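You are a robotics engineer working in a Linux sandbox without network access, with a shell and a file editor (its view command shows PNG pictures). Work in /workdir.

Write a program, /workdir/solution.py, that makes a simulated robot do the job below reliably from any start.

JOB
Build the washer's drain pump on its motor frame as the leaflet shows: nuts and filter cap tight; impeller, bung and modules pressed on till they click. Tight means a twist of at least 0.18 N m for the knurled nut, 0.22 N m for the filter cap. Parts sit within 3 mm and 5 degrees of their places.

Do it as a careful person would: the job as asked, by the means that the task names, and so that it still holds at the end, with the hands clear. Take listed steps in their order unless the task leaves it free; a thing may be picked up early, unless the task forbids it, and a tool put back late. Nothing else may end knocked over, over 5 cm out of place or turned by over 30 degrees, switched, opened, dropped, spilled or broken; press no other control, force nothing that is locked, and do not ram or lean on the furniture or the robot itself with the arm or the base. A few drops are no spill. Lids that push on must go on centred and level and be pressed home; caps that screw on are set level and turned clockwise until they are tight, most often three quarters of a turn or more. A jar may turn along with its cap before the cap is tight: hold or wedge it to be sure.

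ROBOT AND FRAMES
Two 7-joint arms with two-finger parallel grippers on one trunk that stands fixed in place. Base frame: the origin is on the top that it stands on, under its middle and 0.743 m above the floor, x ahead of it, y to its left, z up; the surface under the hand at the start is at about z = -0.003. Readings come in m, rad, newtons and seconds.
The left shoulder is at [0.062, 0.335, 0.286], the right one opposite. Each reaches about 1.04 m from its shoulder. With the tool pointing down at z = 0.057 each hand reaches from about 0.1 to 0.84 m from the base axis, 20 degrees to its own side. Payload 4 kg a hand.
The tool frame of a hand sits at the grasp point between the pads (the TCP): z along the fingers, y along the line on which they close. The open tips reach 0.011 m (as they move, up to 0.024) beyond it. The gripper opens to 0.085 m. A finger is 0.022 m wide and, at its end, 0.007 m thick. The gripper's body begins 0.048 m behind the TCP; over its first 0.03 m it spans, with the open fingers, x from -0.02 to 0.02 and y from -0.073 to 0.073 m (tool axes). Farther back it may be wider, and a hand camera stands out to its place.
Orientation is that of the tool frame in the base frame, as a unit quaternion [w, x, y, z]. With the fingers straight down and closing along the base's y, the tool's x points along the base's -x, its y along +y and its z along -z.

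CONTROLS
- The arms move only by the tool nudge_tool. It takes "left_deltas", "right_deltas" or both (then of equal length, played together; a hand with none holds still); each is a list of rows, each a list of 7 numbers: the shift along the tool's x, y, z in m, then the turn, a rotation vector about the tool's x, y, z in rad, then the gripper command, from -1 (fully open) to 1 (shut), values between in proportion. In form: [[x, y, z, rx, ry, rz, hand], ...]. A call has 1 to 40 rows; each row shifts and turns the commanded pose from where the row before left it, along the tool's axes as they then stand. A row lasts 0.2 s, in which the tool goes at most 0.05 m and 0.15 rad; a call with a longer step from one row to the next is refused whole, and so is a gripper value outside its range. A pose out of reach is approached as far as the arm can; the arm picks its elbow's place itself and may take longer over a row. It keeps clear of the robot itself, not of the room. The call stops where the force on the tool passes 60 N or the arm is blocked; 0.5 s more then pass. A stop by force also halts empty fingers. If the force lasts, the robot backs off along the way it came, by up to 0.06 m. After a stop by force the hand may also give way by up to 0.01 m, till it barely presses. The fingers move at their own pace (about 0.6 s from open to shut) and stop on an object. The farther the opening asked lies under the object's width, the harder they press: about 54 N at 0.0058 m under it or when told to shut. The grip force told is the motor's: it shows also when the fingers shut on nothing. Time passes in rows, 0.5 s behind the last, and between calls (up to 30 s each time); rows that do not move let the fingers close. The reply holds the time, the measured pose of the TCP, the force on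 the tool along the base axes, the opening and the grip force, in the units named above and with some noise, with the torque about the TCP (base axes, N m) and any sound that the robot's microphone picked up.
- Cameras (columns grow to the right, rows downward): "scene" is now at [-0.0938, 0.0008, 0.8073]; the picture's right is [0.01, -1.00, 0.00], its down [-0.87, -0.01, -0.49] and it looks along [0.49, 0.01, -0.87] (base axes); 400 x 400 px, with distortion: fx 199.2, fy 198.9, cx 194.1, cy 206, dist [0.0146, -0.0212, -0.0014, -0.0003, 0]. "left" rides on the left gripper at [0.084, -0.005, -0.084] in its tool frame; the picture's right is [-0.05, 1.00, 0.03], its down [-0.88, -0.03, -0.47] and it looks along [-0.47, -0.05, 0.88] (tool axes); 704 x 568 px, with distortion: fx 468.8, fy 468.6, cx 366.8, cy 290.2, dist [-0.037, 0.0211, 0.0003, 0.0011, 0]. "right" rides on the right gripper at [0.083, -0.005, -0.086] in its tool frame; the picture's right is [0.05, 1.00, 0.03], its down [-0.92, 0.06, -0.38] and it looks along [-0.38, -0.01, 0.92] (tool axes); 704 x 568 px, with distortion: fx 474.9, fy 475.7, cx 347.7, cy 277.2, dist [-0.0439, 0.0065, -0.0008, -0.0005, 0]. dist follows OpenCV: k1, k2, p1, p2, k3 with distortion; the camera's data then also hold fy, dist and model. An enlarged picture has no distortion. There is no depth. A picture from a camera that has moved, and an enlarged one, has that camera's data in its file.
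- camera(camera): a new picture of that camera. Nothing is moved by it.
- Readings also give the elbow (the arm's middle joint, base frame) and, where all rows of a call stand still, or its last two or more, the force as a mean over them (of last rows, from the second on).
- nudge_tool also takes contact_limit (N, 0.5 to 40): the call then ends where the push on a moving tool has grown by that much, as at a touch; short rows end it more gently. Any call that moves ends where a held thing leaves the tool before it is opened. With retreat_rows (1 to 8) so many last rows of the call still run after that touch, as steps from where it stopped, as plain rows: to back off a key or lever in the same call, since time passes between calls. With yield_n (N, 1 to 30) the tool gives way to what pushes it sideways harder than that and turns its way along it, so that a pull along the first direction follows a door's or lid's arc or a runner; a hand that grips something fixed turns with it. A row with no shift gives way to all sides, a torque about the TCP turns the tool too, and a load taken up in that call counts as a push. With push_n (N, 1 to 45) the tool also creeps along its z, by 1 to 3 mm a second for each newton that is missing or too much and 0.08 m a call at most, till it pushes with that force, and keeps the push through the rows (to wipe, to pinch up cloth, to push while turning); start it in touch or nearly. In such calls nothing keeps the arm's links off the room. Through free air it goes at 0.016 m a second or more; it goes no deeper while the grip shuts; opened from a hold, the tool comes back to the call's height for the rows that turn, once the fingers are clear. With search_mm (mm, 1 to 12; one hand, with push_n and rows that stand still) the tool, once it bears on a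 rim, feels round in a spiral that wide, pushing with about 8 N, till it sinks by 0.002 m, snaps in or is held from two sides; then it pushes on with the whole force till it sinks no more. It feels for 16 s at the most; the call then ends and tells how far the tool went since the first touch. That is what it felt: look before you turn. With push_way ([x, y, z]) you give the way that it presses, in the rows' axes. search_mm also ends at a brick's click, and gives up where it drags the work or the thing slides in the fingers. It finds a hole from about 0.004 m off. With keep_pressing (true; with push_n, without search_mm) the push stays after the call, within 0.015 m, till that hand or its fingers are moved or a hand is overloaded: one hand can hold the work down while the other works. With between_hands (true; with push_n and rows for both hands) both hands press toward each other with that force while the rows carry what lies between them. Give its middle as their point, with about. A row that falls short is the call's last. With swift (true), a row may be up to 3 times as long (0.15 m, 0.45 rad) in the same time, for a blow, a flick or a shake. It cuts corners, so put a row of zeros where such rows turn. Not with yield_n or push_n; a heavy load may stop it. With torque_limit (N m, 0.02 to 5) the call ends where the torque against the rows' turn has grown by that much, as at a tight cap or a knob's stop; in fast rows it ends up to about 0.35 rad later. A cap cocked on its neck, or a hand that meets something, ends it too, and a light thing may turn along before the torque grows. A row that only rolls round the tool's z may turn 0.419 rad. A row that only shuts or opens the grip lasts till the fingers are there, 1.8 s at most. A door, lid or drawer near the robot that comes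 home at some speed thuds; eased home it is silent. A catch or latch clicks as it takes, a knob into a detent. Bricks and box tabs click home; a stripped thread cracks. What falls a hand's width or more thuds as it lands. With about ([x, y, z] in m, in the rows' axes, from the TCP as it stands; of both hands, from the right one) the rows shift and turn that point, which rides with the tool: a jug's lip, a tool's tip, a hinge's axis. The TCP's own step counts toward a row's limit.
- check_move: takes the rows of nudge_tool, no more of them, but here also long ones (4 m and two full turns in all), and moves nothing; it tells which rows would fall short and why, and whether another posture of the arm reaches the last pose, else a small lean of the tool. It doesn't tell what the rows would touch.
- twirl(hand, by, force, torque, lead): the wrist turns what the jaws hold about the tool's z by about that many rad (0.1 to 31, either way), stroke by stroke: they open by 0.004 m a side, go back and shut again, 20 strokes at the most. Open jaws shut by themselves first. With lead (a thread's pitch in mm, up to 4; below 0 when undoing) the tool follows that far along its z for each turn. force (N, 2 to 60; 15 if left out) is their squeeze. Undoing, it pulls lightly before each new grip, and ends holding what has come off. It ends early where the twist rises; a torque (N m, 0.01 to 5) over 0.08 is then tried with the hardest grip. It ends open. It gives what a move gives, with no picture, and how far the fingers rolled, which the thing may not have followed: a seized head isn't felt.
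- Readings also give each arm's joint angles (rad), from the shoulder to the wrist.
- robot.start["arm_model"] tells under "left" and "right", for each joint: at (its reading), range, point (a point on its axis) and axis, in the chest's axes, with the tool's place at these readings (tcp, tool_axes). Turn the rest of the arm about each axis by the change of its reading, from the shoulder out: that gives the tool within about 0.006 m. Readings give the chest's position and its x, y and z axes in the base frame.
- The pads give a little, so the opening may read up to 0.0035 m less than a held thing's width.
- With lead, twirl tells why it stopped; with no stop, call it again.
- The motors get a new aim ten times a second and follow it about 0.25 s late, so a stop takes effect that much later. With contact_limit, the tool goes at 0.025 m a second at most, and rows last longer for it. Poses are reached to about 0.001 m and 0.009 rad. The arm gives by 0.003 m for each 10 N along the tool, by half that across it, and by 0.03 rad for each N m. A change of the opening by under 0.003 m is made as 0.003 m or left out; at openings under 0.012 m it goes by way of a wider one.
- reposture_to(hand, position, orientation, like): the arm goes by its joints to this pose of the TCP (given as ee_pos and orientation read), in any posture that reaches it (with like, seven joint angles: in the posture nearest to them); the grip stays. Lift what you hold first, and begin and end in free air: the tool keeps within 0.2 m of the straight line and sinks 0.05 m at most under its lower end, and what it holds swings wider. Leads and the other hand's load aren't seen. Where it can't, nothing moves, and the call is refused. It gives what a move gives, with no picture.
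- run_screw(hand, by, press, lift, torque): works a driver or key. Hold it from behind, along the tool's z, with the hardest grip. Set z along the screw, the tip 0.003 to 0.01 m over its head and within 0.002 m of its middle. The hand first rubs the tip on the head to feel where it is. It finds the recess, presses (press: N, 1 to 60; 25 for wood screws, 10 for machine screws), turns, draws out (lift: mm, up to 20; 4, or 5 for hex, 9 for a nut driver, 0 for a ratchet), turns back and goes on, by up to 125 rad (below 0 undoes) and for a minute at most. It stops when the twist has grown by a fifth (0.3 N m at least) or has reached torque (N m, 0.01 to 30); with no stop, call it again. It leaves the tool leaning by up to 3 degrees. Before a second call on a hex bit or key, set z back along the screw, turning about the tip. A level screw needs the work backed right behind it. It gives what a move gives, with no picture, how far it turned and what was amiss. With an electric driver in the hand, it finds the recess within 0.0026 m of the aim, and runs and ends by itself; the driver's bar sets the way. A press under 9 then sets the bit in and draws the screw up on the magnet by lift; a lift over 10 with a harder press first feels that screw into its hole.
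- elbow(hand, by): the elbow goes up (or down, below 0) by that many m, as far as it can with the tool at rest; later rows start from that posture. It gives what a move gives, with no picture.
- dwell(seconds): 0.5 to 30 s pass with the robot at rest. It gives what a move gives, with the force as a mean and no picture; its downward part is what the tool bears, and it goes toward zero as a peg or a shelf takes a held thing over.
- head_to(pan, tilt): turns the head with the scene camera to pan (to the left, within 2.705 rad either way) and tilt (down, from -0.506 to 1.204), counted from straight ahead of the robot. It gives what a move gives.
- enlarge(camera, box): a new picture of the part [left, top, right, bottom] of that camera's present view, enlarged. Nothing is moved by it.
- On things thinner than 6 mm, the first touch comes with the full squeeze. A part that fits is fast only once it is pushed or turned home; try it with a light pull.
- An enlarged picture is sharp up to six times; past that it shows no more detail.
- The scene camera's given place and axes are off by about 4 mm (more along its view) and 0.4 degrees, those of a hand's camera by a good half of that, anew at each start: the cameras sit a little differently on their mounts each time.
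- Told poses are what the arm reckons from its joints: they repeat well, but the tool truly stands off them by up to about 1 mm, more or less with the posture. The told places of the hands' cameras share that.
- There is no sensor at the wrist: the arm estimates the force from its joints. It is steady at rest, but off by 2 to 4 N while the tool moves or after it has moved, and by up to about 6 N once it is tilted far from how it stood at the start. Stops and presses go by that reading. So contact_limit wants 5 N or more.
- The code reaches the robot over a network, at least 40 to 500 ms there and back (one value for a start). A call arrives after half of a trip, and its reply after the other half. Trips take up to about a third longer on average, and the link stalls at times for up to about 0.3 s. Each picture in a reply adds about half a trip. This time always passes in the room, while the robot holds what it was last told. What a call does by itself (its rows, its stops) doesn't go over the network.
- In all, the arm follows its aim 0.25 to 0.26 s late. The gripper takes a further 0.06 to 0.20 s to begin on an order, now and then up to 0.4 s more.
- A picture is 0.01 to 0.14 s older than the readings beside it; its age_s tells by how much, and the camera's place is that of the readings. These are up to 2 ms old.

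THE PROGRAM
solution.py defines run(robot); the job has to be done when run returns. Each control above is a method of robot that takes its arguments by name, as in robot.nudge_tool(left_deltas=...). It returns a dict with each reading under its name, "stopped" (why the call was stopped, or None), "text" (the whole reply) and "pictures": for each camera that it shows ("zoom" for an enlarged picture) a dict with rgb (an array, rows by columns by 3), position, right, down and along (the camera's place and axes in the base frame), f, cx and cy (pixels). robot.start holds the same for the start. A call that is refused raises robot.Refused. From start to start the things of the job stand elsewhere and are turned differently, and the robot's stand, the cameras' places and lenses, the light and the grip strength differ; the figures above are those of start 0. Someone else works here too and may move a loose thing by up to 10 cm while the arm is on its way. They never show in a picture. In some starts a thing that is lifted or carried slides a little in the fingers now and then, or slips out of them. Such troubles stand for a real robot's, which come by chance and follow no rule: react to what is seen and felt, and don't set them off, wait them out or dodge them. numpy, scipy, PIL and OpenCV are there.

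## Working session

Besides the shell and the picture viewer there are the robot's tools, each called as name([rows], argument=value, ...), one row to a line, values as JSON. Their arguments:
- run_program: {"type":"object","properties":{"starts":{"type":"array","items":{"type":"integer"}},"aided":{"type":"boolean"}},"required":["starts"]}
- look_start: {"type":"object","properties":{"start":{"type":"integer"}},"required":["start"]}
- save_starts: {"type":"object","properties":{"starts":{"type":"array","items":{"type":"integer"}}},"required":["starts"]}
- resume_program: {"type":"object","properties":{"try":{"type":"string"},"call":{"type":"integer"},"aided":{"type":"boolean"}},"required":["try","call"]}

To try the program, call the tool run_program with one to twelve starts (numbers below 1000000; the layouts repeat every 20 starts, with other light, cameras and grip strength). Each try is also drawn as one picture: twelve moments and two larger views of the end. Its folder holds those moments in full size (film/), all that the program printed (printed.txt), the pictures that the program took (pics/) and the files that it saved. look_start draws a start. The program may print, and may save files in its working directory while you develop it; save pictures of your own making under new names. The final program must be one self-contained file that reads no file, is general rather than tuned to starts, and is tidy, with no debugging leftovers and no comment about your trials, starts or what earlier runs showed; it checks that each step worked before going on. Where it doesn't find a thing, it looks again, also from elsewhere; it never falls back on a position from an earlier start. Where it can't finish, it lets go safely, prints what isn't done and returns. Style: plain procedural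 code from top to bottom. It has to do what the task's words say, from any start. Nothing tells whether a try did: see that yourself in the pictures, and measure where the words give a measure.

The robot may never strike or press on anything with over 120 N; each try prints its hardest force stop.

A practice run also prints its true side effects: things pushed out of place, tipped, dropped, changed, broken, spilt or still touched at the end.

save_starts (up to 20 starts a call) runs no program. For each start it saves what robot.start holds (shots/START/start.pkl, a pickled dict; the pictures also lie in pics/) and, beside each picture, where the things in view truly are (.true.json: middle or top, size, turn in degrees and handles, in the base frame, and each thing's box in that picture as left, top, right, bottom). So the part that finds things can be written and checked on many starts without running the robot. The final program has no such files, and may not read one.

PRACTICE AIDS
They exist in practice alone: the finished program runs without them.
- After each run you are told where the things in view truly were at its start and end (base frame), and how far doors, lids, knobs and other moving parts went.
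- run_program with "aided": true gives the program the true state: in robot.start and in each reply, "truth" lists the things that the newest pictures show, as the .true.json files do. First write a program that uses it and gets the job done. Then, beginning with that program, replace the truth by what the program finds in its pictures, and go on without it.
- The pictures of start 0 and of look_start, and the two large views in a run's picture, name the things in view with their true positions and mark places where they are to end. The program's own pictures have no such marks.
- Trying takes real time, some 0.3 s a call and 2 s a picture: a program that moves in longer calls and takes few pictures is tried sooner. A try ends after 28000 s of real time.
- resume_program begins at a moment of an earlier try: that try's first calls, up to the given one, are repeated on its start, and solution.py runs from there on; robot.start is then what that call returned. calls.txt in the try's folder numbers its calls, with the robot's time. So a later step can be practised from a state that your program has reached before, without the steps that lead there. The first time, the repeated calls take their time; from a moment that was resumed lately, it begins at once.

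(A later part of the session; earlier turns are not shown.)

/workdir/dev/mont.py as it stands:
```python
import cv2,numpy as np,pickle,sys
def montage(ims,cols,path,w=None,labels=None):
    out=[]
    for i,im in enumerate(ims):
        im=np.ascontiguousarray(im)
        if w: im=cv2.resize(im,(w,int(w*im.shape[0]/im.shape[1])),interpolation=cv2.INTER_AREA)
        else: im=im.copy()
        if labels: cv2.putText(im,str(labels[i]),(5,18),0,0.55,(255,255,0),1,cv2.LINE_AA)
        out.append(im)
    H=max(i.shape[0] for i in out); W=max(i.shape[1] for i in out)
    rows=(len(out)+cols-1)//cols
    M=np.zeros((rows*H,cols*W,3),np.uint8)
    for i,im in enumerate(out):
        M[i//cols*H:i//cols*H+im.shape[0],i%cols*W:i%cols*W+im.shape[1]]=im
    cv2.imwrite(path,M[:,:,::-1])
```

```bash
cd /workdir && cat src/80_work.py; cat dev/wrap.py; cat mk; cat dev/lib.py dev/show.py dev/n.sh dev/ed.py
```

```text
# ---------------------------------------------------------------- keeping track of a part

def sight(hand, part, spread=0.008):
    """Look at a part from where the hand is and refine its pose. Returns whether it is there."""
    kind, expected = part["kind"], part["pose"]
    view = look(hand, corners(shape_of(kind, expected)), spread + 0.006)
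    where, score = locate(view, kind, [expected], spread, things(part))
    note("sight", kind, hand, "%.2f" % score, (where[:3, 3] - expected[:3, 3]) / MM, np.degrees(turn_vector(where @ inverse(expected))))
    if score > 0.42:
        part["pose"] = where
    return score > 0.42


def lose(part, place, what):
    part.update(pose=None, last=place, slot_known=False)
    raise Trouble(f"the {part['kind']} {what}")


def visit(point, yaws, leans, distances):
    """Bring a camera to where it has the point in clear view. Returns its hand, or None if neither gets there."""
    maps = obstacles()
    for hand in sorted(HANDS, key=lambda hand: length(point - shoulder(hand))):
        points = hand_points(hand, OPEN)
        for option in [eye_on(hand, point, distance, yaw, lean) for yaw in yaws for distance in distances for lean in leans]:
            ray = np.linspace(point, apply(option, arms[hand]["mount"][:3, 3]), 100)[8:]
            if (depths_in(maps[0], ray).max() < 0 and crowding(maps, option, points) < 0.05
                    and posture(hand, option) is not None):
                park(other(hand))
                travel(hand, option, OPEN)
                return hand
    return None


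def find_again(part):
    """Look for a part round where it was last, then all over the bench."""
    views = []
    for yaw in (0.5 * np.pi, -0.5 * np.pi, np.pi):
        hand = visit(part["last"] + 0.03 * Z, yaw + np.array([0, 0.5, -0.5]), (0.3, 0.1, -0.2), (0.34, 0.28))
        views += [look(hand)] if hand else []
        if len(views) > 1 and hand:
            find_parts(views, [part["kind"]])
        if part["pose"] is not None:
            return
    for hand in HANDS:
        park(other(hand))
        views += sweep(hand)
    find_parts(views, [part["kind"]])
    if part["pose"] is None:
        raise Trouble(f"the {part['kind']} was not found")


def slot_contrast(part, way):
    """How much darker the middle of a module's end is than its sides; None if no camera gets to see that end."""
    end = part["pose"] @ way
    facing = np.arctan2(-end[1, 2], -end[0, 2])
    hand = visit(end[:3, 3], facing + np.array([0, 0.4, -0.4, 0.7, -0.7]), (-0.3, 0), (0.2, 0.3))
    if hand is None:
        return None
    if not sight(hand, part):
        lose(part, end[:3, 3], "is not where it was")
    end = part["pose"] @ way
    view = look(hand, corners(shape_of(part["kind"], end)), 0.006)
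    spots = np.arange(-8, 9)[:, None] * X + np.arange(-1, 2)[:, None, None] * Y
    light = sample(view["tones"][..., 0], project(view, apply(end, world["scale"] * MM * spots))).mean(0)
    note("pic slot", light[[0, 1, -2, -1]].mean() - light[5:-5].mean())
    return light[[0, 1, -2, -1]].mean() - light[5:-5].mean()


def find_slot(part):
    """See at which end of a lying module its slot is, and turn its pose to match."""
    flip = pose(26 * MM * world["scale"] * Z, turn(np.pi * np.round(part["pose"][2, :3])))
    contrasts = [slot_contrast(part, way) for way in (np.eye(4), flip)]
    part["slot_known"] = contrasts != [None, None]
    here, there = (0.1 if contrast is None else contrast for contrast in contrasts)
    if there > here:
        part["pose"] = part["pose"] @ flip


# ---------------------------------------------------------------- holding a part

SQUEEZES = {"gasket": 4.5 * MM, "seal": 4 * MM, "buffer": 2.5 * MM}
SLIP = [3 * MM, MM, 3 * MM, 0.03, 0.15, 0.03]


def take(part, hand, grasp):
    """Grip a part and lift it. Notes in the arm's hold how it sits in the fingers."""
    kind = part["kind"]
    park(other(hand))
    travel(hand, raised(part["pose"] @ grasp, HOVER), width_of(kind) + 0.008)
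    if not sight(hand, part):
        lose(part, part["pose"][:3, 3], "is not where it was")
    target = part["pose"] @ grasp
    move(hand, raised(target, HOVER - 0.005))
    if move(hand, target, stride=0.005, contact_limit=8)["stopped"] and tool(hand)[2, 3] - target[2, 3] > 0.002:
        note("blocked at", (tool(hand)[:3, 3] - target[:3, 3]) / MM)
        move(hand, raised(target, HOVER))
        part["barred"].append((hand, target))
        raise Trouble(f"the fingers met something on the way to the {kind}")
    width = grip(hand, width_of(kind) - SQUEEZES.get(kind, 0.01))
    view = look(hand, corners(shape_of(kind, part["pose"])), 0.008)
    where, support = fit([view], shape_of(kind), part["pose"], [2 * MM, 2 * MM, 0.1 * MM, 0.01, 0.01, 0.05], things(part))
    note("gripped %.1f of %.1f, %.0f N, %.2f" % (width / MM, width_of(kind) / MM, reading(hand, "grip_force"), support), (inverse(target) @ tool(hand))[:3, 3] / MM)
    if support < 0.3 or not -0.006 < width - width_of(kind) < 0.002:
        grip(hand, width_of(kind) + 0.008)
        move(hand, raised(target, HOVER), stride=0.02)
        raise Trouble(f"the {kind} is not between the fingers")
    looks, support = fit([view], shape_of(kind), where, SLIP, things(part), axes=view["tool"][:3, :3])
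    hold = dict(part=part, pose=inverse(view["tool"]) @ where, looks=inverse(view["tool"]) @ looks, support=support, width=width)
    arms[hand]["hold"], part["pose"] = hold, None
    move(hand, raised(tool(hand), 0.03), stride=0.015)
    check_hold(hand)


def check_hold(hand):
    """See how the part now sits in the fingers. Returns its pose in the tool's frame."""
    hold = arms[hand]["hold"]
    kind = hold["part"]["kind"]
    shape = shape_of(kind)
    view = look(hand, corners(shape_of(kind, tool(hand) @ hold["pose"])), 0.012)
    before, axes = view["tool"] @ hold["looks"], view["tool"][:3, :3]
    where, support = fit([view], shape, before, SLIP, axes=axes)
    if support < 0.85 * hold["support"]:
        tips = view["tool"] @ pose((tip_reach(hold["width"]) - 0.004) * Z)
        guesses = [raised(tips @ spin(tilt * Y) @ inverse(tips) @ before, -sunk)
                   for tilt in (0, -0.2, 0.2, -0.4, 0.4) for sunk in (0, 0.003, 0.006, 0.01, -0.003)]
        where, support = max((fit([view], shape, guess, SLIP, axes=axes) for guess in guesses), key=lambda entry: entry[1])
    slip = inverse(view["tool"]) @ where @ inverse(hold["looks"])
    note("hold %.2f/%.2f" % (support, hold["support"]), (inverse(view["tool"]) @ where - hold["looks"])[:3, 3] / MM, np.degrees(turn_vector(slip)), "w %.1f" % (reading(hand, "grip_width") / MM))
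    if support < 0.5 * hold["support"] or reading(hand, "grip_width") < hold["width"] - 0.005:
        release(hand, None)
        lose(hold["part"], np.r_[tool(hand)[:2, 3], world["level"]], "slipped out of the fingers")
    if gap(where, before)[0] > 0.6 * MM or length(where[:3, 2] - before[:3, 2]) > 0.025:
        hold.update(pose=slip @ hold["pose"], looks=slip @ hold["looks"])
    return hold["pose"]


def release(hand, where, rise=HOVER):
    """Open the fingers and draw them up and away from the part, which stays at that pose."""
    part = arms[hand]["hold"]["part"]
    grip(hand, width_of(part["kind"]) + (0.022 if part["kind"] == "gasket" else 0.008))
    arms[hand]["hold"], part["pose"] = None, where
    start = tool(hand)
    follow(hand, line(start, raised(start, 0.02), 0.004) + line(raised(start, 0.02), within_reach(hand, raised(start, rise))))


def upright(hand, held, goal, period):
    """The tool's pose that brings the held part to the goal with the least turn that its symmetry allows."""
    twist = yaw_of(inverse(goal) @ tool(hand) @ held)
    return goal @ spin((twist - (wrap(twist, 2 * np.pi * period) if period else 0)) * Z) @ inverse(held)


def set_down(hand, goal):
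    """Put the held part on the bench."""
    hold = arms[hand]["hold"]
    travel(hand, raised(goal @ inverse(hold["pose"]), 0.025))
    move(hand, raised(goal @ inverse(check_hold(hand)), 0.015))
    move(hand, raised(tool(hand), -0.018), stride=0.003, contact_limit=6)
    release(hand, goal)


def let_go(hand):
    """Put down on a free spot whatever the hand still holds."""
    if not arms[hand]["hold"]:
        return
    held, maps, kind = check_hold(hand), obstacles(), arms[hand]["hold"]["part"]["kind"]
    points = hand_points(hand, width_of(kind) + 0.008)
    rests = [resting(kind, spot, down, yaw) for spot in free_spots(maps)
             for down in KINDS[kind]["downs"][:1] + [-KINDS[kind]["downs"][0]] * (kind in MODULES) for yaw in np.arange(12) * np.pi / 6]
    set_down(hand, min(rests, key=lambda rest: effort(hand, rest @ inverse(held), maps, points) + 9 * (not is_free(kind, rest, maps))))


# ---------------------------------------------------------------- fitting a part

def frame_seen(hand):
    """The frame's pose as this hand's camera has it in the arm's present posture."""
    covers = things()[len(SHAPES["frame"]):]
    if arms[hand]["hold"]:
        covers += shape_of(arms[hand]["hold"]["part"]["kind"], tool(hand) @ arms[hand]["hold"]["pose"])
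    frame = arms[hand]["frame"]
    where, support = fit([look(hand)], shape_of("frame"), frame, [0.7 * MM, 0.7 * MM, 0.1 * MM, 0.001, 0.001, 0.003], covers)
    note("frame %.2f" % support, (where[:3, 3] - frame[:3, 3]) / MM)
    return where if support > 0.4 else frame


def push(hand, force, **options):
    """Press straight down. Returns whether a click was heard."""
    reply = follow(hand, [tool(hand)] * 8, push_n=force, push_way=(-tool(hand)[2, :3]).tolist(), **options)
    note("push", force, options, reading(hand, "wrist_force"), extra(reply))
    return clicked(reply)


def clicked(reply):
    return any(sound in str(reply.get("heard")) for sound in ("snap", "click"))


def insert(hand, goal, depth):
    """Lower the held part by that depth onto its pins, and leave it at the goal."""
    hold = arms[hand]["hold"]
    kind = hold["part"]["kind"]
    travel(hand, raised(goal @ inverse(hold["pose"]), depth + 0.016))
    for _ in range(3):
        held = check_hold(hand)
        seat = frame_seen(hand) @ inverse(world["frame"]) @ goal
        target = upright(hand, held, seat, KINDS[kind]["period"])
        if gap(tool(hand), target)[1] > 0.3:
            raise Trouble(f"the {kind} has turned in the fingers")
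        for height in (0.008, 0.003):
            follow(hand, line(tool(hand), raised(target, depth + height)) + [raised(target, depth + height)])
        beyond, force = {"gasket": (0, 8), "seal": (0.003, 20), "buffer": (0.002, 12)}.get(kind, (0.003, 8))
        home = clicked(move(hand, raised(target, -beyond), stride=0.003, contact_limit=force))
        note("lowered", (tool(hand)[:3, 3] - target[:3, 3]) / MM, reading(hand, "wrist_force"), state["reply"]["stopped"] is not None, state["reply"].get("heard"))
        slack = 0.6 * depth if kind in CLICKS + ("seal",) else 2.5 * MM if kind in THREADS else 1.8 * MM
        if tool(hand)[2, 3] - target[2, 3] > slack:
            home = push(hand, 12, search_mm=3)
            note("searched", (tool(hand)[:3, 3] - target[:3, 3]) / MM)
        if tool(hand)[2, 3] - target[2, 3] < slack:
            home = home or kind not in CLICKS or any(push(hand, force) for force in (18, 32, 45))
            note("end", (tool(hand)[:3, 3] - target[:3, 3]) / MM)
        if home:
            return release(hand, target @ held)
        move(hand, raised(tool(hand), target[2, 3] + depth + 0.014 - tool(hand)[2, 3]), stride=0.008)
    raise Trouble(f"the {kind} does not go on")


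def stand_over(part, height, opening):
    """Bring an upright hand over a part that is on its pins. Returns it and its pose with the tips at that height."""
    maps, place = obstacles(part), apply(part["pose"], height * Z) + tip_reach(opening) * Z
    options = []
    for hand in HANDS:
        points = hand_points(hand, opening + 0.008)
        for target in [downward(place, yaw) for yaw in np.arange(24) * np.pi / 12]:
            options.append((effort(hand, raised(target, 0.004), maps, points) + np.dot(gap(tool(hand), target), (0.3, 0.005)), hand, target))
    _, hand, target = min(options, key=lambda option: option[0])
    park(other(hand))
    travel(hand, raised(target, 0.04), min(opening + 0.03, OPEN))
    return hand, target


def press_home(part, seat):
    """Push the gasket or the seal down to its seat with the finger tips."""
    height, opening, force = {"gasket": (8, 42, 6), "seal": (11, 9.5, 30)}[part["kind"]]
    height, opening = np.array([height, opening]) * MM * world["scale"]
    part["pose"] = seat
    hand, target = stand_over(part, height, opening)
    shift = frame_seen(hand) @ inverse(world["frame"])
    target, part["pose"] = shift @ target, shift @ seat
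    for above in (0.03, 0.024):
        follow(hand, [raised(target, above)] * 3, opening)
    move(hand, raised(target, -force * MM / 3), stride=0.002, contact_limit=force)
    note("pressed", (tool(hand)[:3, 3] - target[:3, 3]) / MM, reading(hand, "wrist_force"), state["reply"].get("heard"))
    if tool(hand)[2, 3] - target[2, 3] > 1.5 * MM:
        push(hand, 1.5 * force, search_mm=2)
        note("searched", (tool(hand)[:3, 3] - target[:3, 3]) / MM)
    move(hand, raised(target, 0.025), stride=0.005)
    move(hand, raised(target, HOVER), 0.06)
    return hand


def screw_tight(part):
    """Turn a nut or the cap, which rests on its thread, until it is tight."""
    kind = part["kind"]
    pitch, torque = THREADS[kind]
    hand, target = stand_over(part, (GRIPS[kind][1] - GRIPS[kind][2]) * MM * world["scale"], width_of(kind))
    place = apply(frame_seen(hand) @ inverse(world["frame"]), part["seat"][:3, 3])
    target[:2, 3] = place[:2]
    follow(hand, [raised(target, 0.03)] * 3, width_of(kind) + 0.008)
    if move(hand, target, stride=0.004, contact_limit=8)["stopped"]:
        note("blocked over thread")
    for _ in range(6):
        reply = call("twirl", hand=hand, by=25, force=30, torque=torque, lead=pitch)
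        note("twirl", (tool(hand)[:3, 3] - target[:3, 3]) / MM, extra(reply))
        if reply["stopped"]:
            break
    move(hand, raised(tool(hand), HOVER), width_of(kind) + 0.012, stride=0.015)
    return hand


def is_seated(hand, part):
    """Whether the hand's camera shows the part in its seat."""
    part["pose"] = expected = frame_seen(hand) @ inverse(world["frame"]) @ part["seat"]
    seated = sight(hand, part, 0.003) and gap(part["pose"], expected)[0] < 2.6 * MM
    part["pose"] = part["seat"]
    return seated


def fit_part(part):
    """Take a part from wherever it lies, fit it, and check that it sits."""
    kind, seat = part["kind"], part["seat"]
    if part["pose"] is None:
        find_again(part)
    for _ in range(4):
        if kind in MODULES and not part["slot_known"] and abs(part["pose"][2, 2]) < 0.5:
            find_slot(part)
        step = plan(part, raised(seat, part["short"]), part["barred"])
        hand = step["hand"]
        note("== plan", kind, hand, "%.2f" % step["cost"], "lean %.0f" % np.degrees(np.arcsin((part["pose"] @ step["grasp"])[2, 0])), "halfway" * ("halfway" in step))
        take(part, hand, step["grasp"])
        part["barred"] = []
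        if "halfway" not in step:
            break
        set_down(hand, step["goal"])
    else:
        raise Trouble(f"no grasp takes the {kind} to its seat")
    insert(hand, step["goal"], part["depth"] - part["short"])
    if kind in THREADS:
        hand = screw_tight(part)
    elif kind == "seal" or kind == "gasket" and not is_seated(hand, part):
        hand = press_home(part, seat)
    if not is_seated(hand, part):
        note("!!!! NOT SEATED", kind)


# The leaflet's steps. Per part, in mm on the frame: its seat, the height at which it meets its
# pins, and the height at which the fingers leave it.
STEPS = [
    ("rotor", (0, 0, 24), 42, 24),
    ("coil", (29.7, 0, 24), 54, 24), ("coil", (-29.7, 0, 24), 54, 24),
    ("plate", (0, 0, 56), 101.5, 56),
    ("gasket", (0, 0, 64), 80, 64), ("seal", (0, 0, 64), 88, 74),
    ("impeller", (0, 0, 78), 88, 78),
    ("housing", (0, 0, 72), 101.5, 72),
    ("buffer", (66, 0, 78), 101.5, 78), ("buffer", (-66, 0, 78), 101.5, 78),
    ("nut", (66, 0, 87), 101.5, 92), ("nut", (-66, 0, 87), 101.5, 92),
    ("filter", (0, 0, 100.3), 134, 100.3),
    ("cap", (0, 0, 121), 146, 128),
    ("capacitor", (40, -55, 20), 30, 20), ("cut-out", (-40, -55, 20), 30, 20), ("bung", (0, -45, 91.4), 101.5, 91.4),
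]


def run(robot):
    wake(robot)
    if not resumed():
        parts[:] = [dict(kind=step[0], pose=None, last=0.4 * X, barred=[], slot_known=False, fitted=False) for step in STEPS]
        survey()
    for part, (kind, place, entry, left_at) in zip(parts, STEPS):
        if part["fitted"]:
            continue
        checkpoint()
        size = world["scale"] * MM
        part.update(seat=world["frame"] @ pose(size * np.array(place)), depth=size * (entry - place[2]), short=size * (left_at - place[2]))
        for attempt in range(5):
            try:
                for hand in HANDS:
                    let_go(hand)
                fit_part(part)
                part["fitted"] = True
                break
            except Trouble as trouble:
                note("!!!! TROUBLE", trouble)
        else:
            print("not done:", kind)
            break
    for hand in HANDS:
        park(hand)


# ---- dev logging wrapper
import pickle as _pickle, time as _time, os as _os, copy as _copy
np.set_printoptions(precision=2,suppress=True,linewidth=200)
_LOG=open('log.pkl','wb'); _NOTES=open('notes.txt','w'); _N=[0]
def note(*a):
    print(f"[{_N[0]} {state['reply']['time_s']:.0f}s]",*a,file=_NOTES,flush=True)
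_STD=('time_s','left_','right_','chest','head','left j','right j')
def extra(r): return [l for l in r['text'].split('\n') if not l.startswith(_STD)]
def checkpoint():
    k=sum(bool(p.get('fitted')) for p in parts)
    _pickle.dump((world,arms,parts,{n:state[n] for n in ('cameras','chest')},_N[0]),open(f'ck{k:02d}.pkl','wb')); note('CHECKPOINT',k)
    if k>=_STOP: raise _Done()
class _Done(BaseException): pass
_RESUME=None; _STOP=99
def resumed(): return bool(_RESUME)
_wake=wake
def wake(robot):
    if not _RESUME: return _wake(robot)
    w,a,p,st,_N[0]=_pickle.load(open(_RESUME,'rb')); world.update(w); arms.update(a); parts[:]=p; state.update(st,robot=robot,reply=robot.start)
    if 'time_s' not in robot.start: call('dwell',seconds=0.5)
def _pack(r):
    r=dict(r); r['pictures']={k:dict(p,rgb=cv2.imencode('.png',np.asarray(p['rgb']),[cv2.IMWRITE_PNG_COMPRESSION,1])[1]) for k,p in r.get('pictures',{}).items()}; return r
class _Spy:
    def __init__(s,r): s.r=r; s.start=r.start; s.Refused=r.Refused; _pickle.dump(('start',{},_pack(r.start)),_LOG)
    def __getattr__(s,n):
        def f(**k):
            _N[0]+=1
            try: r=getattr(s.r,n)(**k)
            except s.r.Refused as e: _pickle.dump((n,k,str(e)),_LOG); note('REFUSED',n,e); raise
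            _pickle.dump((n,k,_pack(r)),_LOG); _LOG.flush(); return r
        return f
_run=run
def run(robot):
    try: _run(_Spy(robot))
    except _Done: pass
#!/bin/bash
# mk [stop] [resume checkpoint]
cd /workdir; cat src/*.py dev/wrap.py > solution.py
[ -n "$1" ] && echo "_STOP=$1" >> solution.py
[ -n "$2" ] && echo "_RESUME='/workdir/runs/$2'" >> solution.py
python -m py_compile solution.py
import sys,pickle,json,os,re,glob,time
sys.path.insert(0,'/workdir/dev')
from mont import montage
from truth import truth,KIND
for _f in sorted(glob.glob('/workdir/src/*.py')): exec(compile(open(_f).read(),_f,'exec'))
np.set_printoptions(precision=3,suppress=True,linewidth=200)
cv2.setNumThreads(1)
def overlay(v,shape,covers=[],sp=1e-3,gamma=0.75,k=1,im=None,col=(0,255,0)):
    if im is None:
        im=(((v['rgb']/255.)**gamma)*255).astype(np.uint8)
        im=cv2.resize(im,None,fx=k,fy=k,interpolation=cv2.INTER_CUBIC)
    if not shape: return im
    pts,n,o=edges_of(v,shape,list(covers),sp)
    for p,oo in zip(project(v,pts),o):
        p=(p+0.5)*k-0.5
        cv2.circle(im,(int(p[0]*16),int(p[1]*16)),10,col if oo else (255,0,255),-1,cv2.LINE_AA,4)
    return im
SCALE=[0.992,0.937,0.981,0.93,0.943,0.962,0.943,0.93,0.968,0.93,0.981,0.975,0.987,0.956,0.956,0.981,0.968,0.93,0.924,0.943]
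def note(*a): print(*a)
def readlog(run,pics=True):
    f=open(f'/workdir/runs/{run}/log.pkl','rb'); out=[]
    while True:
        try: out.append(pickle.load(f))
        except Exception: return out
def unpack(r): return dict(r,pictures={k:dict(p,rgb=cv2.imdecode(p['rgb'],1)) for k,p in r.get('pictures',{}).items()})
class Replay:
    class Refused(Exception): pass
    def __init__(s,run,at=0): s.log=readlog(run); s.start=unpack(s.log[0][2]); s.i=at
    def __getattr__(s,n):
        def f(**k):
            s.i+=1
            if s.i>=len(s.log) or s.log[s.i][0]!=n: raise SystemExit(f'replay diverged at {s.i}: {n}')
            r=s.log[s.i][2]
            if isinstance(r,str): raise s.Refused(r)
            return unpack(r)
        return f
def view_at(L,n):
    name,k,r=L[n]; h=k['camera']; state['reply']=[x[2] for x in L[:n] if isinstance(x[2],dict) and 'time_s' in x[2]][-1]
    class R:
        Refused=Exception
        def enlarge(s,**k): return unpack(r)
    state['robot']=R(); return look(h)
import sys; sys.path.insert(0,'/workdir/dev')
from mont import montage
import cv2,glob,numpy as np,pickle,functools,re
@functools.cache
def log(run):
    f=open(f'/workdir/runs/{run}/log.pkl','rb'); out=[]
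    while True:
        try: out.append(pickle.load(f))
        except Exception: return out
run=sys.argv[1]; w=int(sys.argv[2]); ns=sys.argv[3:]
ims=[]
for n in ns:
    r=run
    if ':' in n: r,n=n.split(':'); r=run.split('_')[0]+'_start'+r if '_' not in r else r
    m=re.search(r"^_RESUME='(.*)'",open(f'/workdir/runs/{r}/solution.py').read(),re.M)
    off=pickle.load(open(m[1],'rb'))[-1] if m else 0
    p=list(log(r)[int(n)-off][2]['pictures'].values())[0]
    ims.append(np.uint8((cv2.imdecode(p['rgb'],1)/255.)**0.75*255))
montage(ims,min(len(ims),1600//w),'/workdir/tmp/a.png',w,ns)
#!/bin/bash
# n.sh run from to
awk -v a=$2 -v b=$3 '{n=substr($1,2)+0; if(n>=a&&n<=b)print}' /workdir/runs/$1/notes.txt | grep -v CHECKP | sed 's/  */ /g; s/\[ /[/g; s/ \]/]/g; s/ [0-9]*s\]/]/' | cut -c1-${4:-130}
def sub(f,a,b):
    import glob
    f=glob.glob('/workdir/src/'+f+'*')[0]; s=open(f).read(); assert s.count(a)>=1,(f,a); open(f,'w').write(s.replace(a,b))
def setfn(f,name,new):
    import glob,re
    f=glob.glob('/workdir/src/'+f+'*')[0]; s=open(f).read(); a=s.index('def '+name+'('); m=re.search(r'\n\n\n',s[a:]); b=a+m.start() if m else len(s)
    open(f,'w').write(s[:a]+new.strip('\n')+s[b:] if new else s[:a]+s[b+3:])
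```

```bash
cd /workdir && ls runs/ | tail -20; ls runs/017_start0 runs/017_start0/film | head -40; ls tmp | head -80; cat dev/e8.py; df -h /workdir | tail -1
```

```text
011_start21
011_start22
011_start23
011_start24
011_start25
011_start26
011_start27
011_start28
011_start29
012_start0
013_start0
014_start0
015_start0
016_start0
017_start0
017_start1
017_start2
017_start3
017_start4
017_start5
runs/017_start0:
calls.txt
ck00.pkl
ck01.pkl
ck02.pkl
ck03.pkl
ck04.pkl
ck05.pkl
ck06.pkl
ck07.pkl
ck08.pkl
ck09.pkl
ck10.pkl
ck11.pkl
ck12.pkl
ck13.pkl
ck14.pkl
film
film.png
log.pkl
notes.txt
pics
printed.txt
solution.py

runs/017_start0/film:
00_0s.png
01_36s.png
02_88s.png
03_129s.png
04_210s.png
05_295s.png
06_460s.png
07_655s.png
08_860s.png
09_1075s.png
10_1333s.png
11_1563s.png
a.png
b.png
c.png
d.png
m.py
sc0.png
sc1.png
sc2.png
sc3.png
sc4.png
trim0.pkl
w20.pkl
w22.pkl
w24.pkl
w25.pkl
w26.pkl
w28.pkl
w29.pkl
def zfit(h,part,F,zs):
    s=world['scale']*MM; k=part['kind']
    v=look(h,apply(F,s*np.vstack([circle(32,60),circle(32,90)])),0.004)
    r=[fit([v],shape_of(k),F@pose(z*s*Z),[0.4*MM,0.4*MM,3*MM,0.1,0.1,0.05],things(part)) for z in zs]
    wh,su=max(r,key=lambda e:e[1]); r=inverse(F)@wh; note('pic zfit',k,r[:3,3]/s,np.degrees(turn_vector(r)),'%.2f'%su)
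def run(robot):
    wake(robot); s=world['scale']*MM
    def see(what): look(h,apply(tool(h),circle(0.04,0.015)),0.006); note('pic',what,reading(h,'grip_width'),reading(h,'grip_force'),reading(h,'wrist_force'))
    def tipz(): return apply(inverse(F)@tool(h),tip_reach(reading(h,'grip_width'))*Z)/s
    for kind,z,entry,sq,po in (('gasket',64,77,5,41),('seal',73,88,3,9.5)):
        part=[p for p in parts if p['kind']==kind][0]; seat=world['frame']@pose(z*s*Z)
        step=plan(part,seat); h=step['hand']; park(other(h)); w=width_of(kind)
        travel(h,raised(part['pose']@step['grasp'],0.05),w+0.008); sight(h,part); T=part['pose']@step['grasp']
        move(h,T,stride=0.005,contact_limit=8); grip(h,w-sq*MM)
        held=inverse(tool(h))@part['pose']; part['pose']=None; arms[h]['load']=apply(held,skin(shape_of(kind),0.008))
        move(h,raised(T,0.03),stride=0.015)
        travel(h,raised(step['goal']@inverse(held),(entry-z+12)*s)); see('over'); held=in_hand(h,kind,held)
        F=frame_seen(h,things()[len(SHAPES['frame']):]); G=F@inverse(world['frame'])@step['goal']@inverse(held)
        for _ in range(2): move(h,raised(G,(entry-z+2)*s)); note((tool(h)[:3,3]-G[:3,3])/MM)
        if kind=='gasket':
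            move(h,G,stride=0.002,contact_limit=15); see('down'); grip(h,w+0.012); see('open')
            maps=obstacles(); G=min((G@pose(d*X) for d in (0.028,-0.028)),key=lambda t:crowding(maps,t,hand_points(h,w+0.012)))
            move(h,G,stride=0.005); see('slid'); move(h,raised(G,0.04),stride=0.01); part['pose']=step['goal']; zfit(h,part,F,range(64,82,3)); continue
        for d in range(12,-1,-2):
            T=raised(G,d*MM); follow(h,[T,T,T]); note('held',(tool(h)[:3,3]-G[:3,3])/MM+73*Z,reading(h,'wrist_force'),reading(h,'grip_width'),reading(h,'grip_force'),extra(state['reply']))
        grip(h,w+0.008)
        move(h,raised(G,0.04),stride=0.01); part['pose']=step['goal']; zfit(h,part,F,range(64,82,3))
        P=downward(apply(F,75*s*Z)+tip_reach(po*s)*Z,yaw_of(G)+np.pi)
        if posture(h,P) is None: P=P@spin(np.pi*Z)
        travel(h,raised(P,0.025),po*s); move(h,raised(P,0.02)); move(h,raised(P,0.018))
        for d in range(16,-12,-2):
            T=raised(P,d*MM); follow(h,[T,T,T]); note(d,tipz(),reading(h,'wrist_force'),extra(state['reply']))
            if reading(h,'wrist_force')[2]>35: break
        see('pressed')
        move(h,raised(P,0.04),stride=0.01); zfit(h,part,F,range(64,82,3))
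/dev/vda        252G  3.7G   78G   5% /
```

View /workdir/start0/pics/000_scene.png

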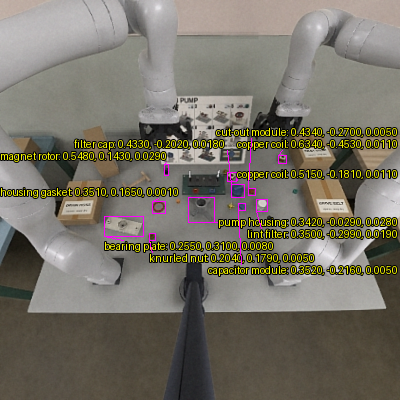

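```bash
cd /workdir && for s in 0 1; do echo == $s; a=$(grep 'CHECKPOINT 4' runs/017_start$s/notes.txt | sed 's/\[//; s/ .*//'); b=$(grep 'CHECKPOINT 7' runs/017_start$s/notes.txt | sed 's/\[//; s/ .*//'); dev/n.sh 017_start$s $a $b 120; done; cat dev/e7.py; ls runs/014_start0; dev/n.sh 014_start0 0 999 140
```

```text
== 0
[227] sight plate right 0.90 [0.8 -0.11 0.11] [-0.02 -0.13 -0.21]
[227] == plan gasket left 0.00 lean -0 
[234] sight gasket left 0.99 [-0.36 0.21 0.31] [0.06 0.11 -0.12]
[238] gripped 51.2 of 55.4, 1 N, 0.91 [0.8 0.17 -1.9]
[240] hold 0.83/0.87 [-0.43 0.15 2.67] [-0.55 -0.04 0.63] w 50.8
[245] hold 0.45/0.87 [-0.17 0.05 9.02] [2.49 11.49 -0.26] w 50.8
[246] frame 0.81 [0.87 -0.01 0.3]
[249] lowered [0.66 0.75 -0.07] [0.9 0.5 0.] False None
[249] end [0.66 0.75 -0.07]
[252] frame 0.72 [0.49 -0.07 0.08]
[253] sight gasket left 0.02 [-3.2 1.29 0.] [0.02 -0. -2.94]
[257] frame 0.76 [0.56 0.41 0.32]
[260] pressed [-1.51 -1.42 3.93] [-3. -0.3 0.1] None
[261] push 9.0 {'search_mm': 2} [0.6 1.8 0.3] ['the left tool went since the first touch: [-0.0004, 0.0001, -0.0053]', '
[261] searched [-1.31 -2.22 -7.17]
[264] frame 0.75 [0.76 -0.07 0.39]
[265] sight gasket left 0.05 [-2.94 3.13 0.03] [-0.01 0.01 4.06]
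[265] !!!! NOT SEATED gasket
[265] == plan seal right 0.22 lean -30 
[272] sight seal right 0.88 [-0.18 0.18 0.28] [-0.07 -0.03 -0.06]
[276] gripped 20.5 of 21.8, 15 N, 0.85 [0.78 -0.07 -0.11]
[278] hold 0.84/0.86 [-0.03 0.11 0.11] [-0.29 0.19 0.04] w 20.5
[283] hold 0.87/0.86 [-0.69 0.41 1.03] [-0.66 0.24 0.26] w 20.5
[284] frame 0.59 [0.03 0.12 -0.02]
[287] lowered [0.61 0.26 3.12] [-1.1 -1.2 14.6] False None
[287] end [0.61 0.26 3.12]
[293] frame 0.75 [0.29 0.13 0.1]
[296] pressed [0.97 1.27 13.66] [1. -1.3 1.] None
[297] push 45.0 {'search_mm': 2} [1.8 -3.5 9.4] ['the right tool went since the first touch: [-0.0005, 0.0006, 0.0]']
[297] searched [0.57 1.57 13.56]
[300] frame 0.86 [-0.1 -0. 0.26]
[301] sight seal right 0.37 [-1.75 -4.31 0.02] [0.01 0.01 0.46]
[301] !!!! NOT SEATED seal
[301] == plan impeller right 0.00 lean -0 
[305] sight impeller right 0.97 [0.22 0.65 -0.05] [0.02 -0.02 0.07]
[309] gripped 30.4 of 30.7, 47 N, 0.88 [-0.39 0.06 -0.27]
[311] hold 0.89/0.90 [-0.44 -0.03 0.51] [0.23 -0.17 -0.02] w 30.4
[316] hold 0.88/0.90 [0.15 0.02 -0.15] [-0.02 0.02 0.04] w 30.4
[317] frame 0.75 [0.19 0.14 -0.12]
[320] lowered [0.49 -0.11 10.31] [1.1 -0.9 0.9] True None
[321] push 12 {'search_mm': 3} [2.1 0.8 5.9] ['the right tool went since the first touch: [-0.0014, -0.0014, -0.0021]']
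[321] searched [-0.31 -1.31 8.01]
[323] hold 0.88/0.90 [0.08 0.02 -0.13] [0.06 -0.12 0.09] w 30.4
[324] frame 0.73 [0.08 0.29 -0.31]
[327] lowered [-0.1 0.68 7.2] [1.5 -0.5 0.2] True None
[328] push 12 {'search_mm': 3} [1.6 -1. 1.3] ['the right tool went since the first touch: [-0.0012, -0.0003, -0.0064]', 
[328] searched [-0.7 0.68 0.6]
[329] push 18 {} [-2.1 -4.8 18.] []
[330] push 32 {} [-5. -6.9 31.9] ['heard: snap']
[330] end [1. 1.48 -1.9]
[333] frame 0.74 [-0.17 0.24 -0.23]
[334] sight impeller right 0.97 [-0.23 0.17 0.07] [0.03 -0.09 -0.23]
[334] == plan housing left 0.00 lean 0 
== 1
[219] sight plate left 0.82 [-0.35 -0.55 -0.21] [0.22 0.19 0.2]
[219] == plan gasket right 0.05 lean 10 
[227] sight gasket right 0.99 [-0.41 -0.4 1.43] [-0.22 0.05 -0.28]
[231] gripped 48.4 of 52.7, 1 N, 0.68 [-0.64 0.14 -1.02]
[233] hold 0.86/0.62 [0.92 0.27 0.59] [-0.53 4.98 -0.54] w 48.4
[238] hold 0.23/0.62 [-1.59 0.18 -2.06] [-0.2 -4.25 0.18] w 48.4
[240] !!!! TROUBLE the gasket slipped out of the fingers
[291] found gasket [0.29 0.34 -0.01] 0.9944439417794482
[291] == plan gasket right 0.04 lean 10 
[296] sight gasket right 0.99 [-0.75 -0.18 1.43] [-0.31 0.17 -0.21]
[300] gripped 48.4 of 52.7, 0 N, 0.60 [0.17 -0.85 -0.56]
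[302] hold 0.44/0.70 [-2.82 -1.67 9.31] [1.44 16.27 0.79] w 48.4
[307] hold 0.23/0.70 [-1.21 0.76 -5.44] [0.35 -10.59 0.22] w 48.4
[309] !!!! TROUBLE the gasket slipped out of the fingers
[360] found gasket [0.29 0.33 -0.01] 0.9944575197668595
[360] == plan gasket right 0.04 lean 10 
[365] sight gasket right 0.99 [-0.54 -0.64 1.3] [-0.34 0.09 0.39]
[369] gripped 48.4 of 52.7, 1 N, 0.64 [0.19 -0.52 -0.89]
[371] hold 0.18/0.67 [-3.45 0.22 -8.23] [0.03 -13.72 -0.16] w 48.4
[373] !!!! TROUBLE the gasket slipped out of the fingers
[384] found gasket [0.29 0.34 -0.01] 0.9941945853405916
[384] == plan gasket right 0.04 lean 10 
[392] sight gasket right 0.99 [-0.04 0.26 0.61] [-0.25 0.08 0.09]
[396] gripped 48.4 of 52.7, 1 N, 0.58 [-0.07 -0.01 -0.96]
[398] hold 0.83/0.63 [0.25 0.33 0.62] [1.01 -5.4 0.43] w 48.4
[403] hold 0.25/0.63 [4.87 0.35 -2.71] [-0.22 26.55 -0.08] w 48.4
[405] !!!! TROUBLE the gasket slipped out of the fingers
[456] found gasket [0.35 0.25 -0.01] 0.9948505098077038
[456] == plan gasket right 0.00 lean 0 
[460] sight gasket right 0.99 [-0.1 -0.69 0.91] [-0.15 -0.03 0.63]
[464] gripped 48.4 of 52.7, 1 N, 0.60 [0.6 -0.01 -2.22]
[466] hold 0.70/0.64 [-3.11 -0.04 5.87] [0.53 -7.62 0.58] w 48.4
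[471] hold 0.72/0.64 [-4.34 -0.05 26.69] [-0.02 8.17 0.33] w 48.4
[472] frame 0.70 [0.13 -0.01 -0.03]
[475] lowered [0.51 -0.57 -0.36] [2.6 -1.4 -1.5] False None
[475] end [0.51 -0.57 -0.36]
[478] frame 0.69 [0.35 -0.18 0.14]
[479] sight gasket right 1.00 [-0.38 -0.22 -0.54] [0.01 0.08 1.51]
[480] frame 0.69 [0.32 -0.15 0.11]
[481] sight gasket right 1.00 [-0.32 -0.26 -0.51] [0.01 0.08 1.53]
[481] == plan seal right 0.00 lean 0 
[485] sight seal right 0.98 [0.08 -0.54 0.6] [-0.04 0.03 0.15]
[489] gripped 19.2 of 20.7, 12 N, 0.87 [-0.59 0.57 -0.91]
[491] hold 0.72/0.72 [-0.55 -0.02 0.64] [0.04 -0.5 -0.03] w 19.2
[496] hold 0.63/0.72 [-0.93 0.01 1.] [-0.17 -1.09 0.05] w 19.2
[497] frame 0.74 [0.35 -0.31 0.]
[500] lowered [1.36 0.7 4.18] [-1.6 -2.1 7.1] False None
[500] end [1.36 0.7 4.18]
[506] frame 0.74 [0.26 -0.12 0.04]
[509] pressed [1.12 1.33 19.85] [1.5 -0.9 1.2] None
[510] push 45.0 {'search_mm': 2} [1.5 -4.1 5.9] ['the right tool went since the first touch: [-0.0004, 0.0013, -0.0004]'
[510] searched [0.52 2.53 19.25]
[513] frame 0.68 [0.31 -0.13 0.08]
[514] sight seal right 0.66 [-4.36 -2.42 -0.08] [0.01 -0.01 -0.99]
[514] !!!! NOT SEATED seal
[514] == plan impeller left 0.00 lean 0 
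[521] sight impeller left 0.97 [0.63 -1.05 0.04] [-0.08 -0.06 -0.09]
[525] gripped 29.3 of 29.2, 42 N, 0.84 [0.32 -0.09 -0.02]
[527] hold 0.84/0.86 [-0.81 -0.07 0.86] [0.32 -0.55 0.06] w 29.3
[532] hold 0.84/0.86 [0.75 0.04 -0.89] [-0.24 0.27 -0.29] w 29.3
[533] frame 0.57 [0.06 0.07 -0.28]
[536] lowered [0.35 -0.71 16.86] [-0.4 2.6 -0.7] True None
[537] push 12 {'search_mm': 3} [-0.6 -0.8 7.6] ['the left tool went since the first touch: [-0.0013, 0.0018, -0.0044]']
[537] searched [-1.55 1.29 10.36]
[539] hold 0.85/0.86 [-0.57 0.01 0.3] [-0.11 -1.71 0.1] w 29.3
[540] frame 0.62 [0. -0.09 -0.29]
[543] lowered [0.49 0.04 9.78] [0.7 0.8 1.3] True None
[544] push 12 {'search_mm': 3} [-2.7 1.7 10.2] ['the left tool went since the first touch: [0.0015, 0.0006, -0.0019]']
[544] searched [1.99 0.54 7.88]
[546] hold 0.84/0.86 [-0.55 -0.01 -0.36] [0.08 -5.75 0.15] w 29.3
[547] frame 0.60 [-0.12 -0.3 -0.32]
[550] lowered [0.29 -0.05 8.57] [-0.1 1.6 0.8] True None
[551] push 12 {'search_mm': 3} [-2.9 3.4 8.7] ['the left tool went since the first touch: [0.0017, 0.0006, -0.0018]']
[551] searched [1.99 0.15 6.47]
[552] !!!! TROUBLE the impeller does not go on
[553] hold 0.85/0.86 [-0.07 0.01 -0.34] [0.02 -2.16 0.03] w 29.3
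[558] hold 0.85/0.86 [-1.27 -0.09 1.66] [0.23 -0.4 0.17] w 29.3
[562] == plan impeller left 0.00 lean -0 
[567] sight impeller left 0.95 [0.58 -0.86 0.04] [-0.08 -0.06 0.44]
[571] gripped 29.3 of 29.2, 43 N, 0.81 [-0.46 -0.44 0.68]
[573] hold 0.84/0.84 [-0.52 -0.07 0.49] [0.28 -0.49 0.17] w 29.3
[578] hold 0.84/0.84 [0.29 0.01 -0.35] [-0.17 0.03 -0.46] w 29.3
[579] frame 0.58 [-0.05 -0.19 -0.2]
[582] lowered [-0.15 0.17 7.78] [-0.7 1.3 2.1] True None
[583] push 12 {'search_mm': 3} [-0.2 -0.1 7.7] ['the left tool went since the first touch: [-0.0017, 0.001, -0.004]']
[583] searched [-1.55 0.57 3.88]
[584] push 18 {} [-2.6 1.6 16.9] []
[585] push 32 {} [-4.7 4.1 30.9] ['heard: snap']
[585] end [1.15 -0.23 -2.32]
[588] frame 0.55 [0.14 -0.01 -0.24]
[589] sight impeller left 0.57 [-0.52 -0.45 0.05] [0.05 0.01 0.2]
[589] == plan housing right 0.00 lean 0 
def rows_of(h,poses):
    steps = [inverse(before) @ after for before, after in zip([tool(h)] + poses, poses)]
    return [np.r_[step[:3, 3], turn_vector(step), -1].tolist() for step in steps]
def go(h,T):
    q=posture(h,T,0)
    path=swing_path(h,tool(h),T)
    c=call('check_move',**{h+'_deltas':rows_of(h,path[::-1][::1+len(path)//41][::-1])})
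    r=follow(h,path); g=gap(tool(h),T)
    note('P',T[:3,3],'w %.3f'%length(apply(T,-0.31*Z)-shoulder(h)),'mine',q,'real',reading(h,'joint angles'),'gap %.1f %.3f'%(g[0]*1000,g[1]))
    if g[0]>0.01 or g[1]>0.05 or 'short' in c['text'] or _N[0]<3: note('   ',{k:v for k,v in c.items() if k!='pictures'})
    if g[0]>0.01 or g[1]>0.05:
        try:
            call('reposture_to',hand=h,position=T[:3,3].tolist(),orientation=np.roll(Rotation.from_matrix(T[:3,:3]).as_quat(),1).tolist(),like=q.tolist())
            note('   reposture',reading(h,'joint angles'),gap(tool(h),T))
        except Trouble as e: note(e)
def run(robot):
    wake(robot); go('right',lookout('right',0.26,0.55)); h='left'
    rng=np.random.default_rng(1); n=0
    while n<45:
        T=downward([rng.uniform(0.1,0.7),rng.uniform(-0.2,0.5),0.3],rng.uniform(-3.14,3.14),rng.choice([0,0,0.4,-0.4,1.0]))
        if abs(T[1,3])<0.25 and T[0,3]<0.48: T[2,3]=0.2
        if posture(h,T) is None or length(apply(T,-0.31*Z)-shoulder(h))>0.705 or length((T[:3,3]-shoulder(h))[:2])<0.2 or length(T[:2,3])<0.22 or apply(T,-0.31*Z)[0]<0.12 or apply(T,-0.31*Z)[0]>0.7: continue
        go(h,T); n+=1
calls.txt
film
film.png
log.pkl
notes.txt
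pics
printed.txt
solution.py
[213] sight gasket left score 0.99 [-0.11 0.28 0.08] [0.04 0.09 -0.02]
[216] sq3.5 0.0524 1.4
[217] []
[218] []
[219] []
[220] up 0.0524 0.0
[227] sight gasket left score 0.99 [-4.24 -3.74 -0.33] [-0.01 0.11 -0.22]
[230] sq5 0.0505 0.5
[231] []
[232] []
[233] []
[234] up 0.0505 0.0
[241] sight gasket left score 0.00 [-13.69 2.86 -0.01] [-0. 0. 0.51]
[244] sq8 0.048 1.1
[245] []
[246] []
[247] []
[248] up 0.0477 0.2
[255] sight gasket left score 0.01 [-6.61 16.59 0.01] [-0. 0.01 2.43]
[258] open 0.0177 0.4
[260] wall9 0.0093 0.1
[261] []
[262] up 0.0093 0.1
[265] wall4 0.0019 49.1
[266] []
[267] up 0.0019 48.8
[268] scene
```

```bash
cd /workdir && python dev/show.py 017_start0 400 238 240 245 253 265 276 283 301 1:471 1:479 1:496 1:514 && echo ok
```

```text
ok
```

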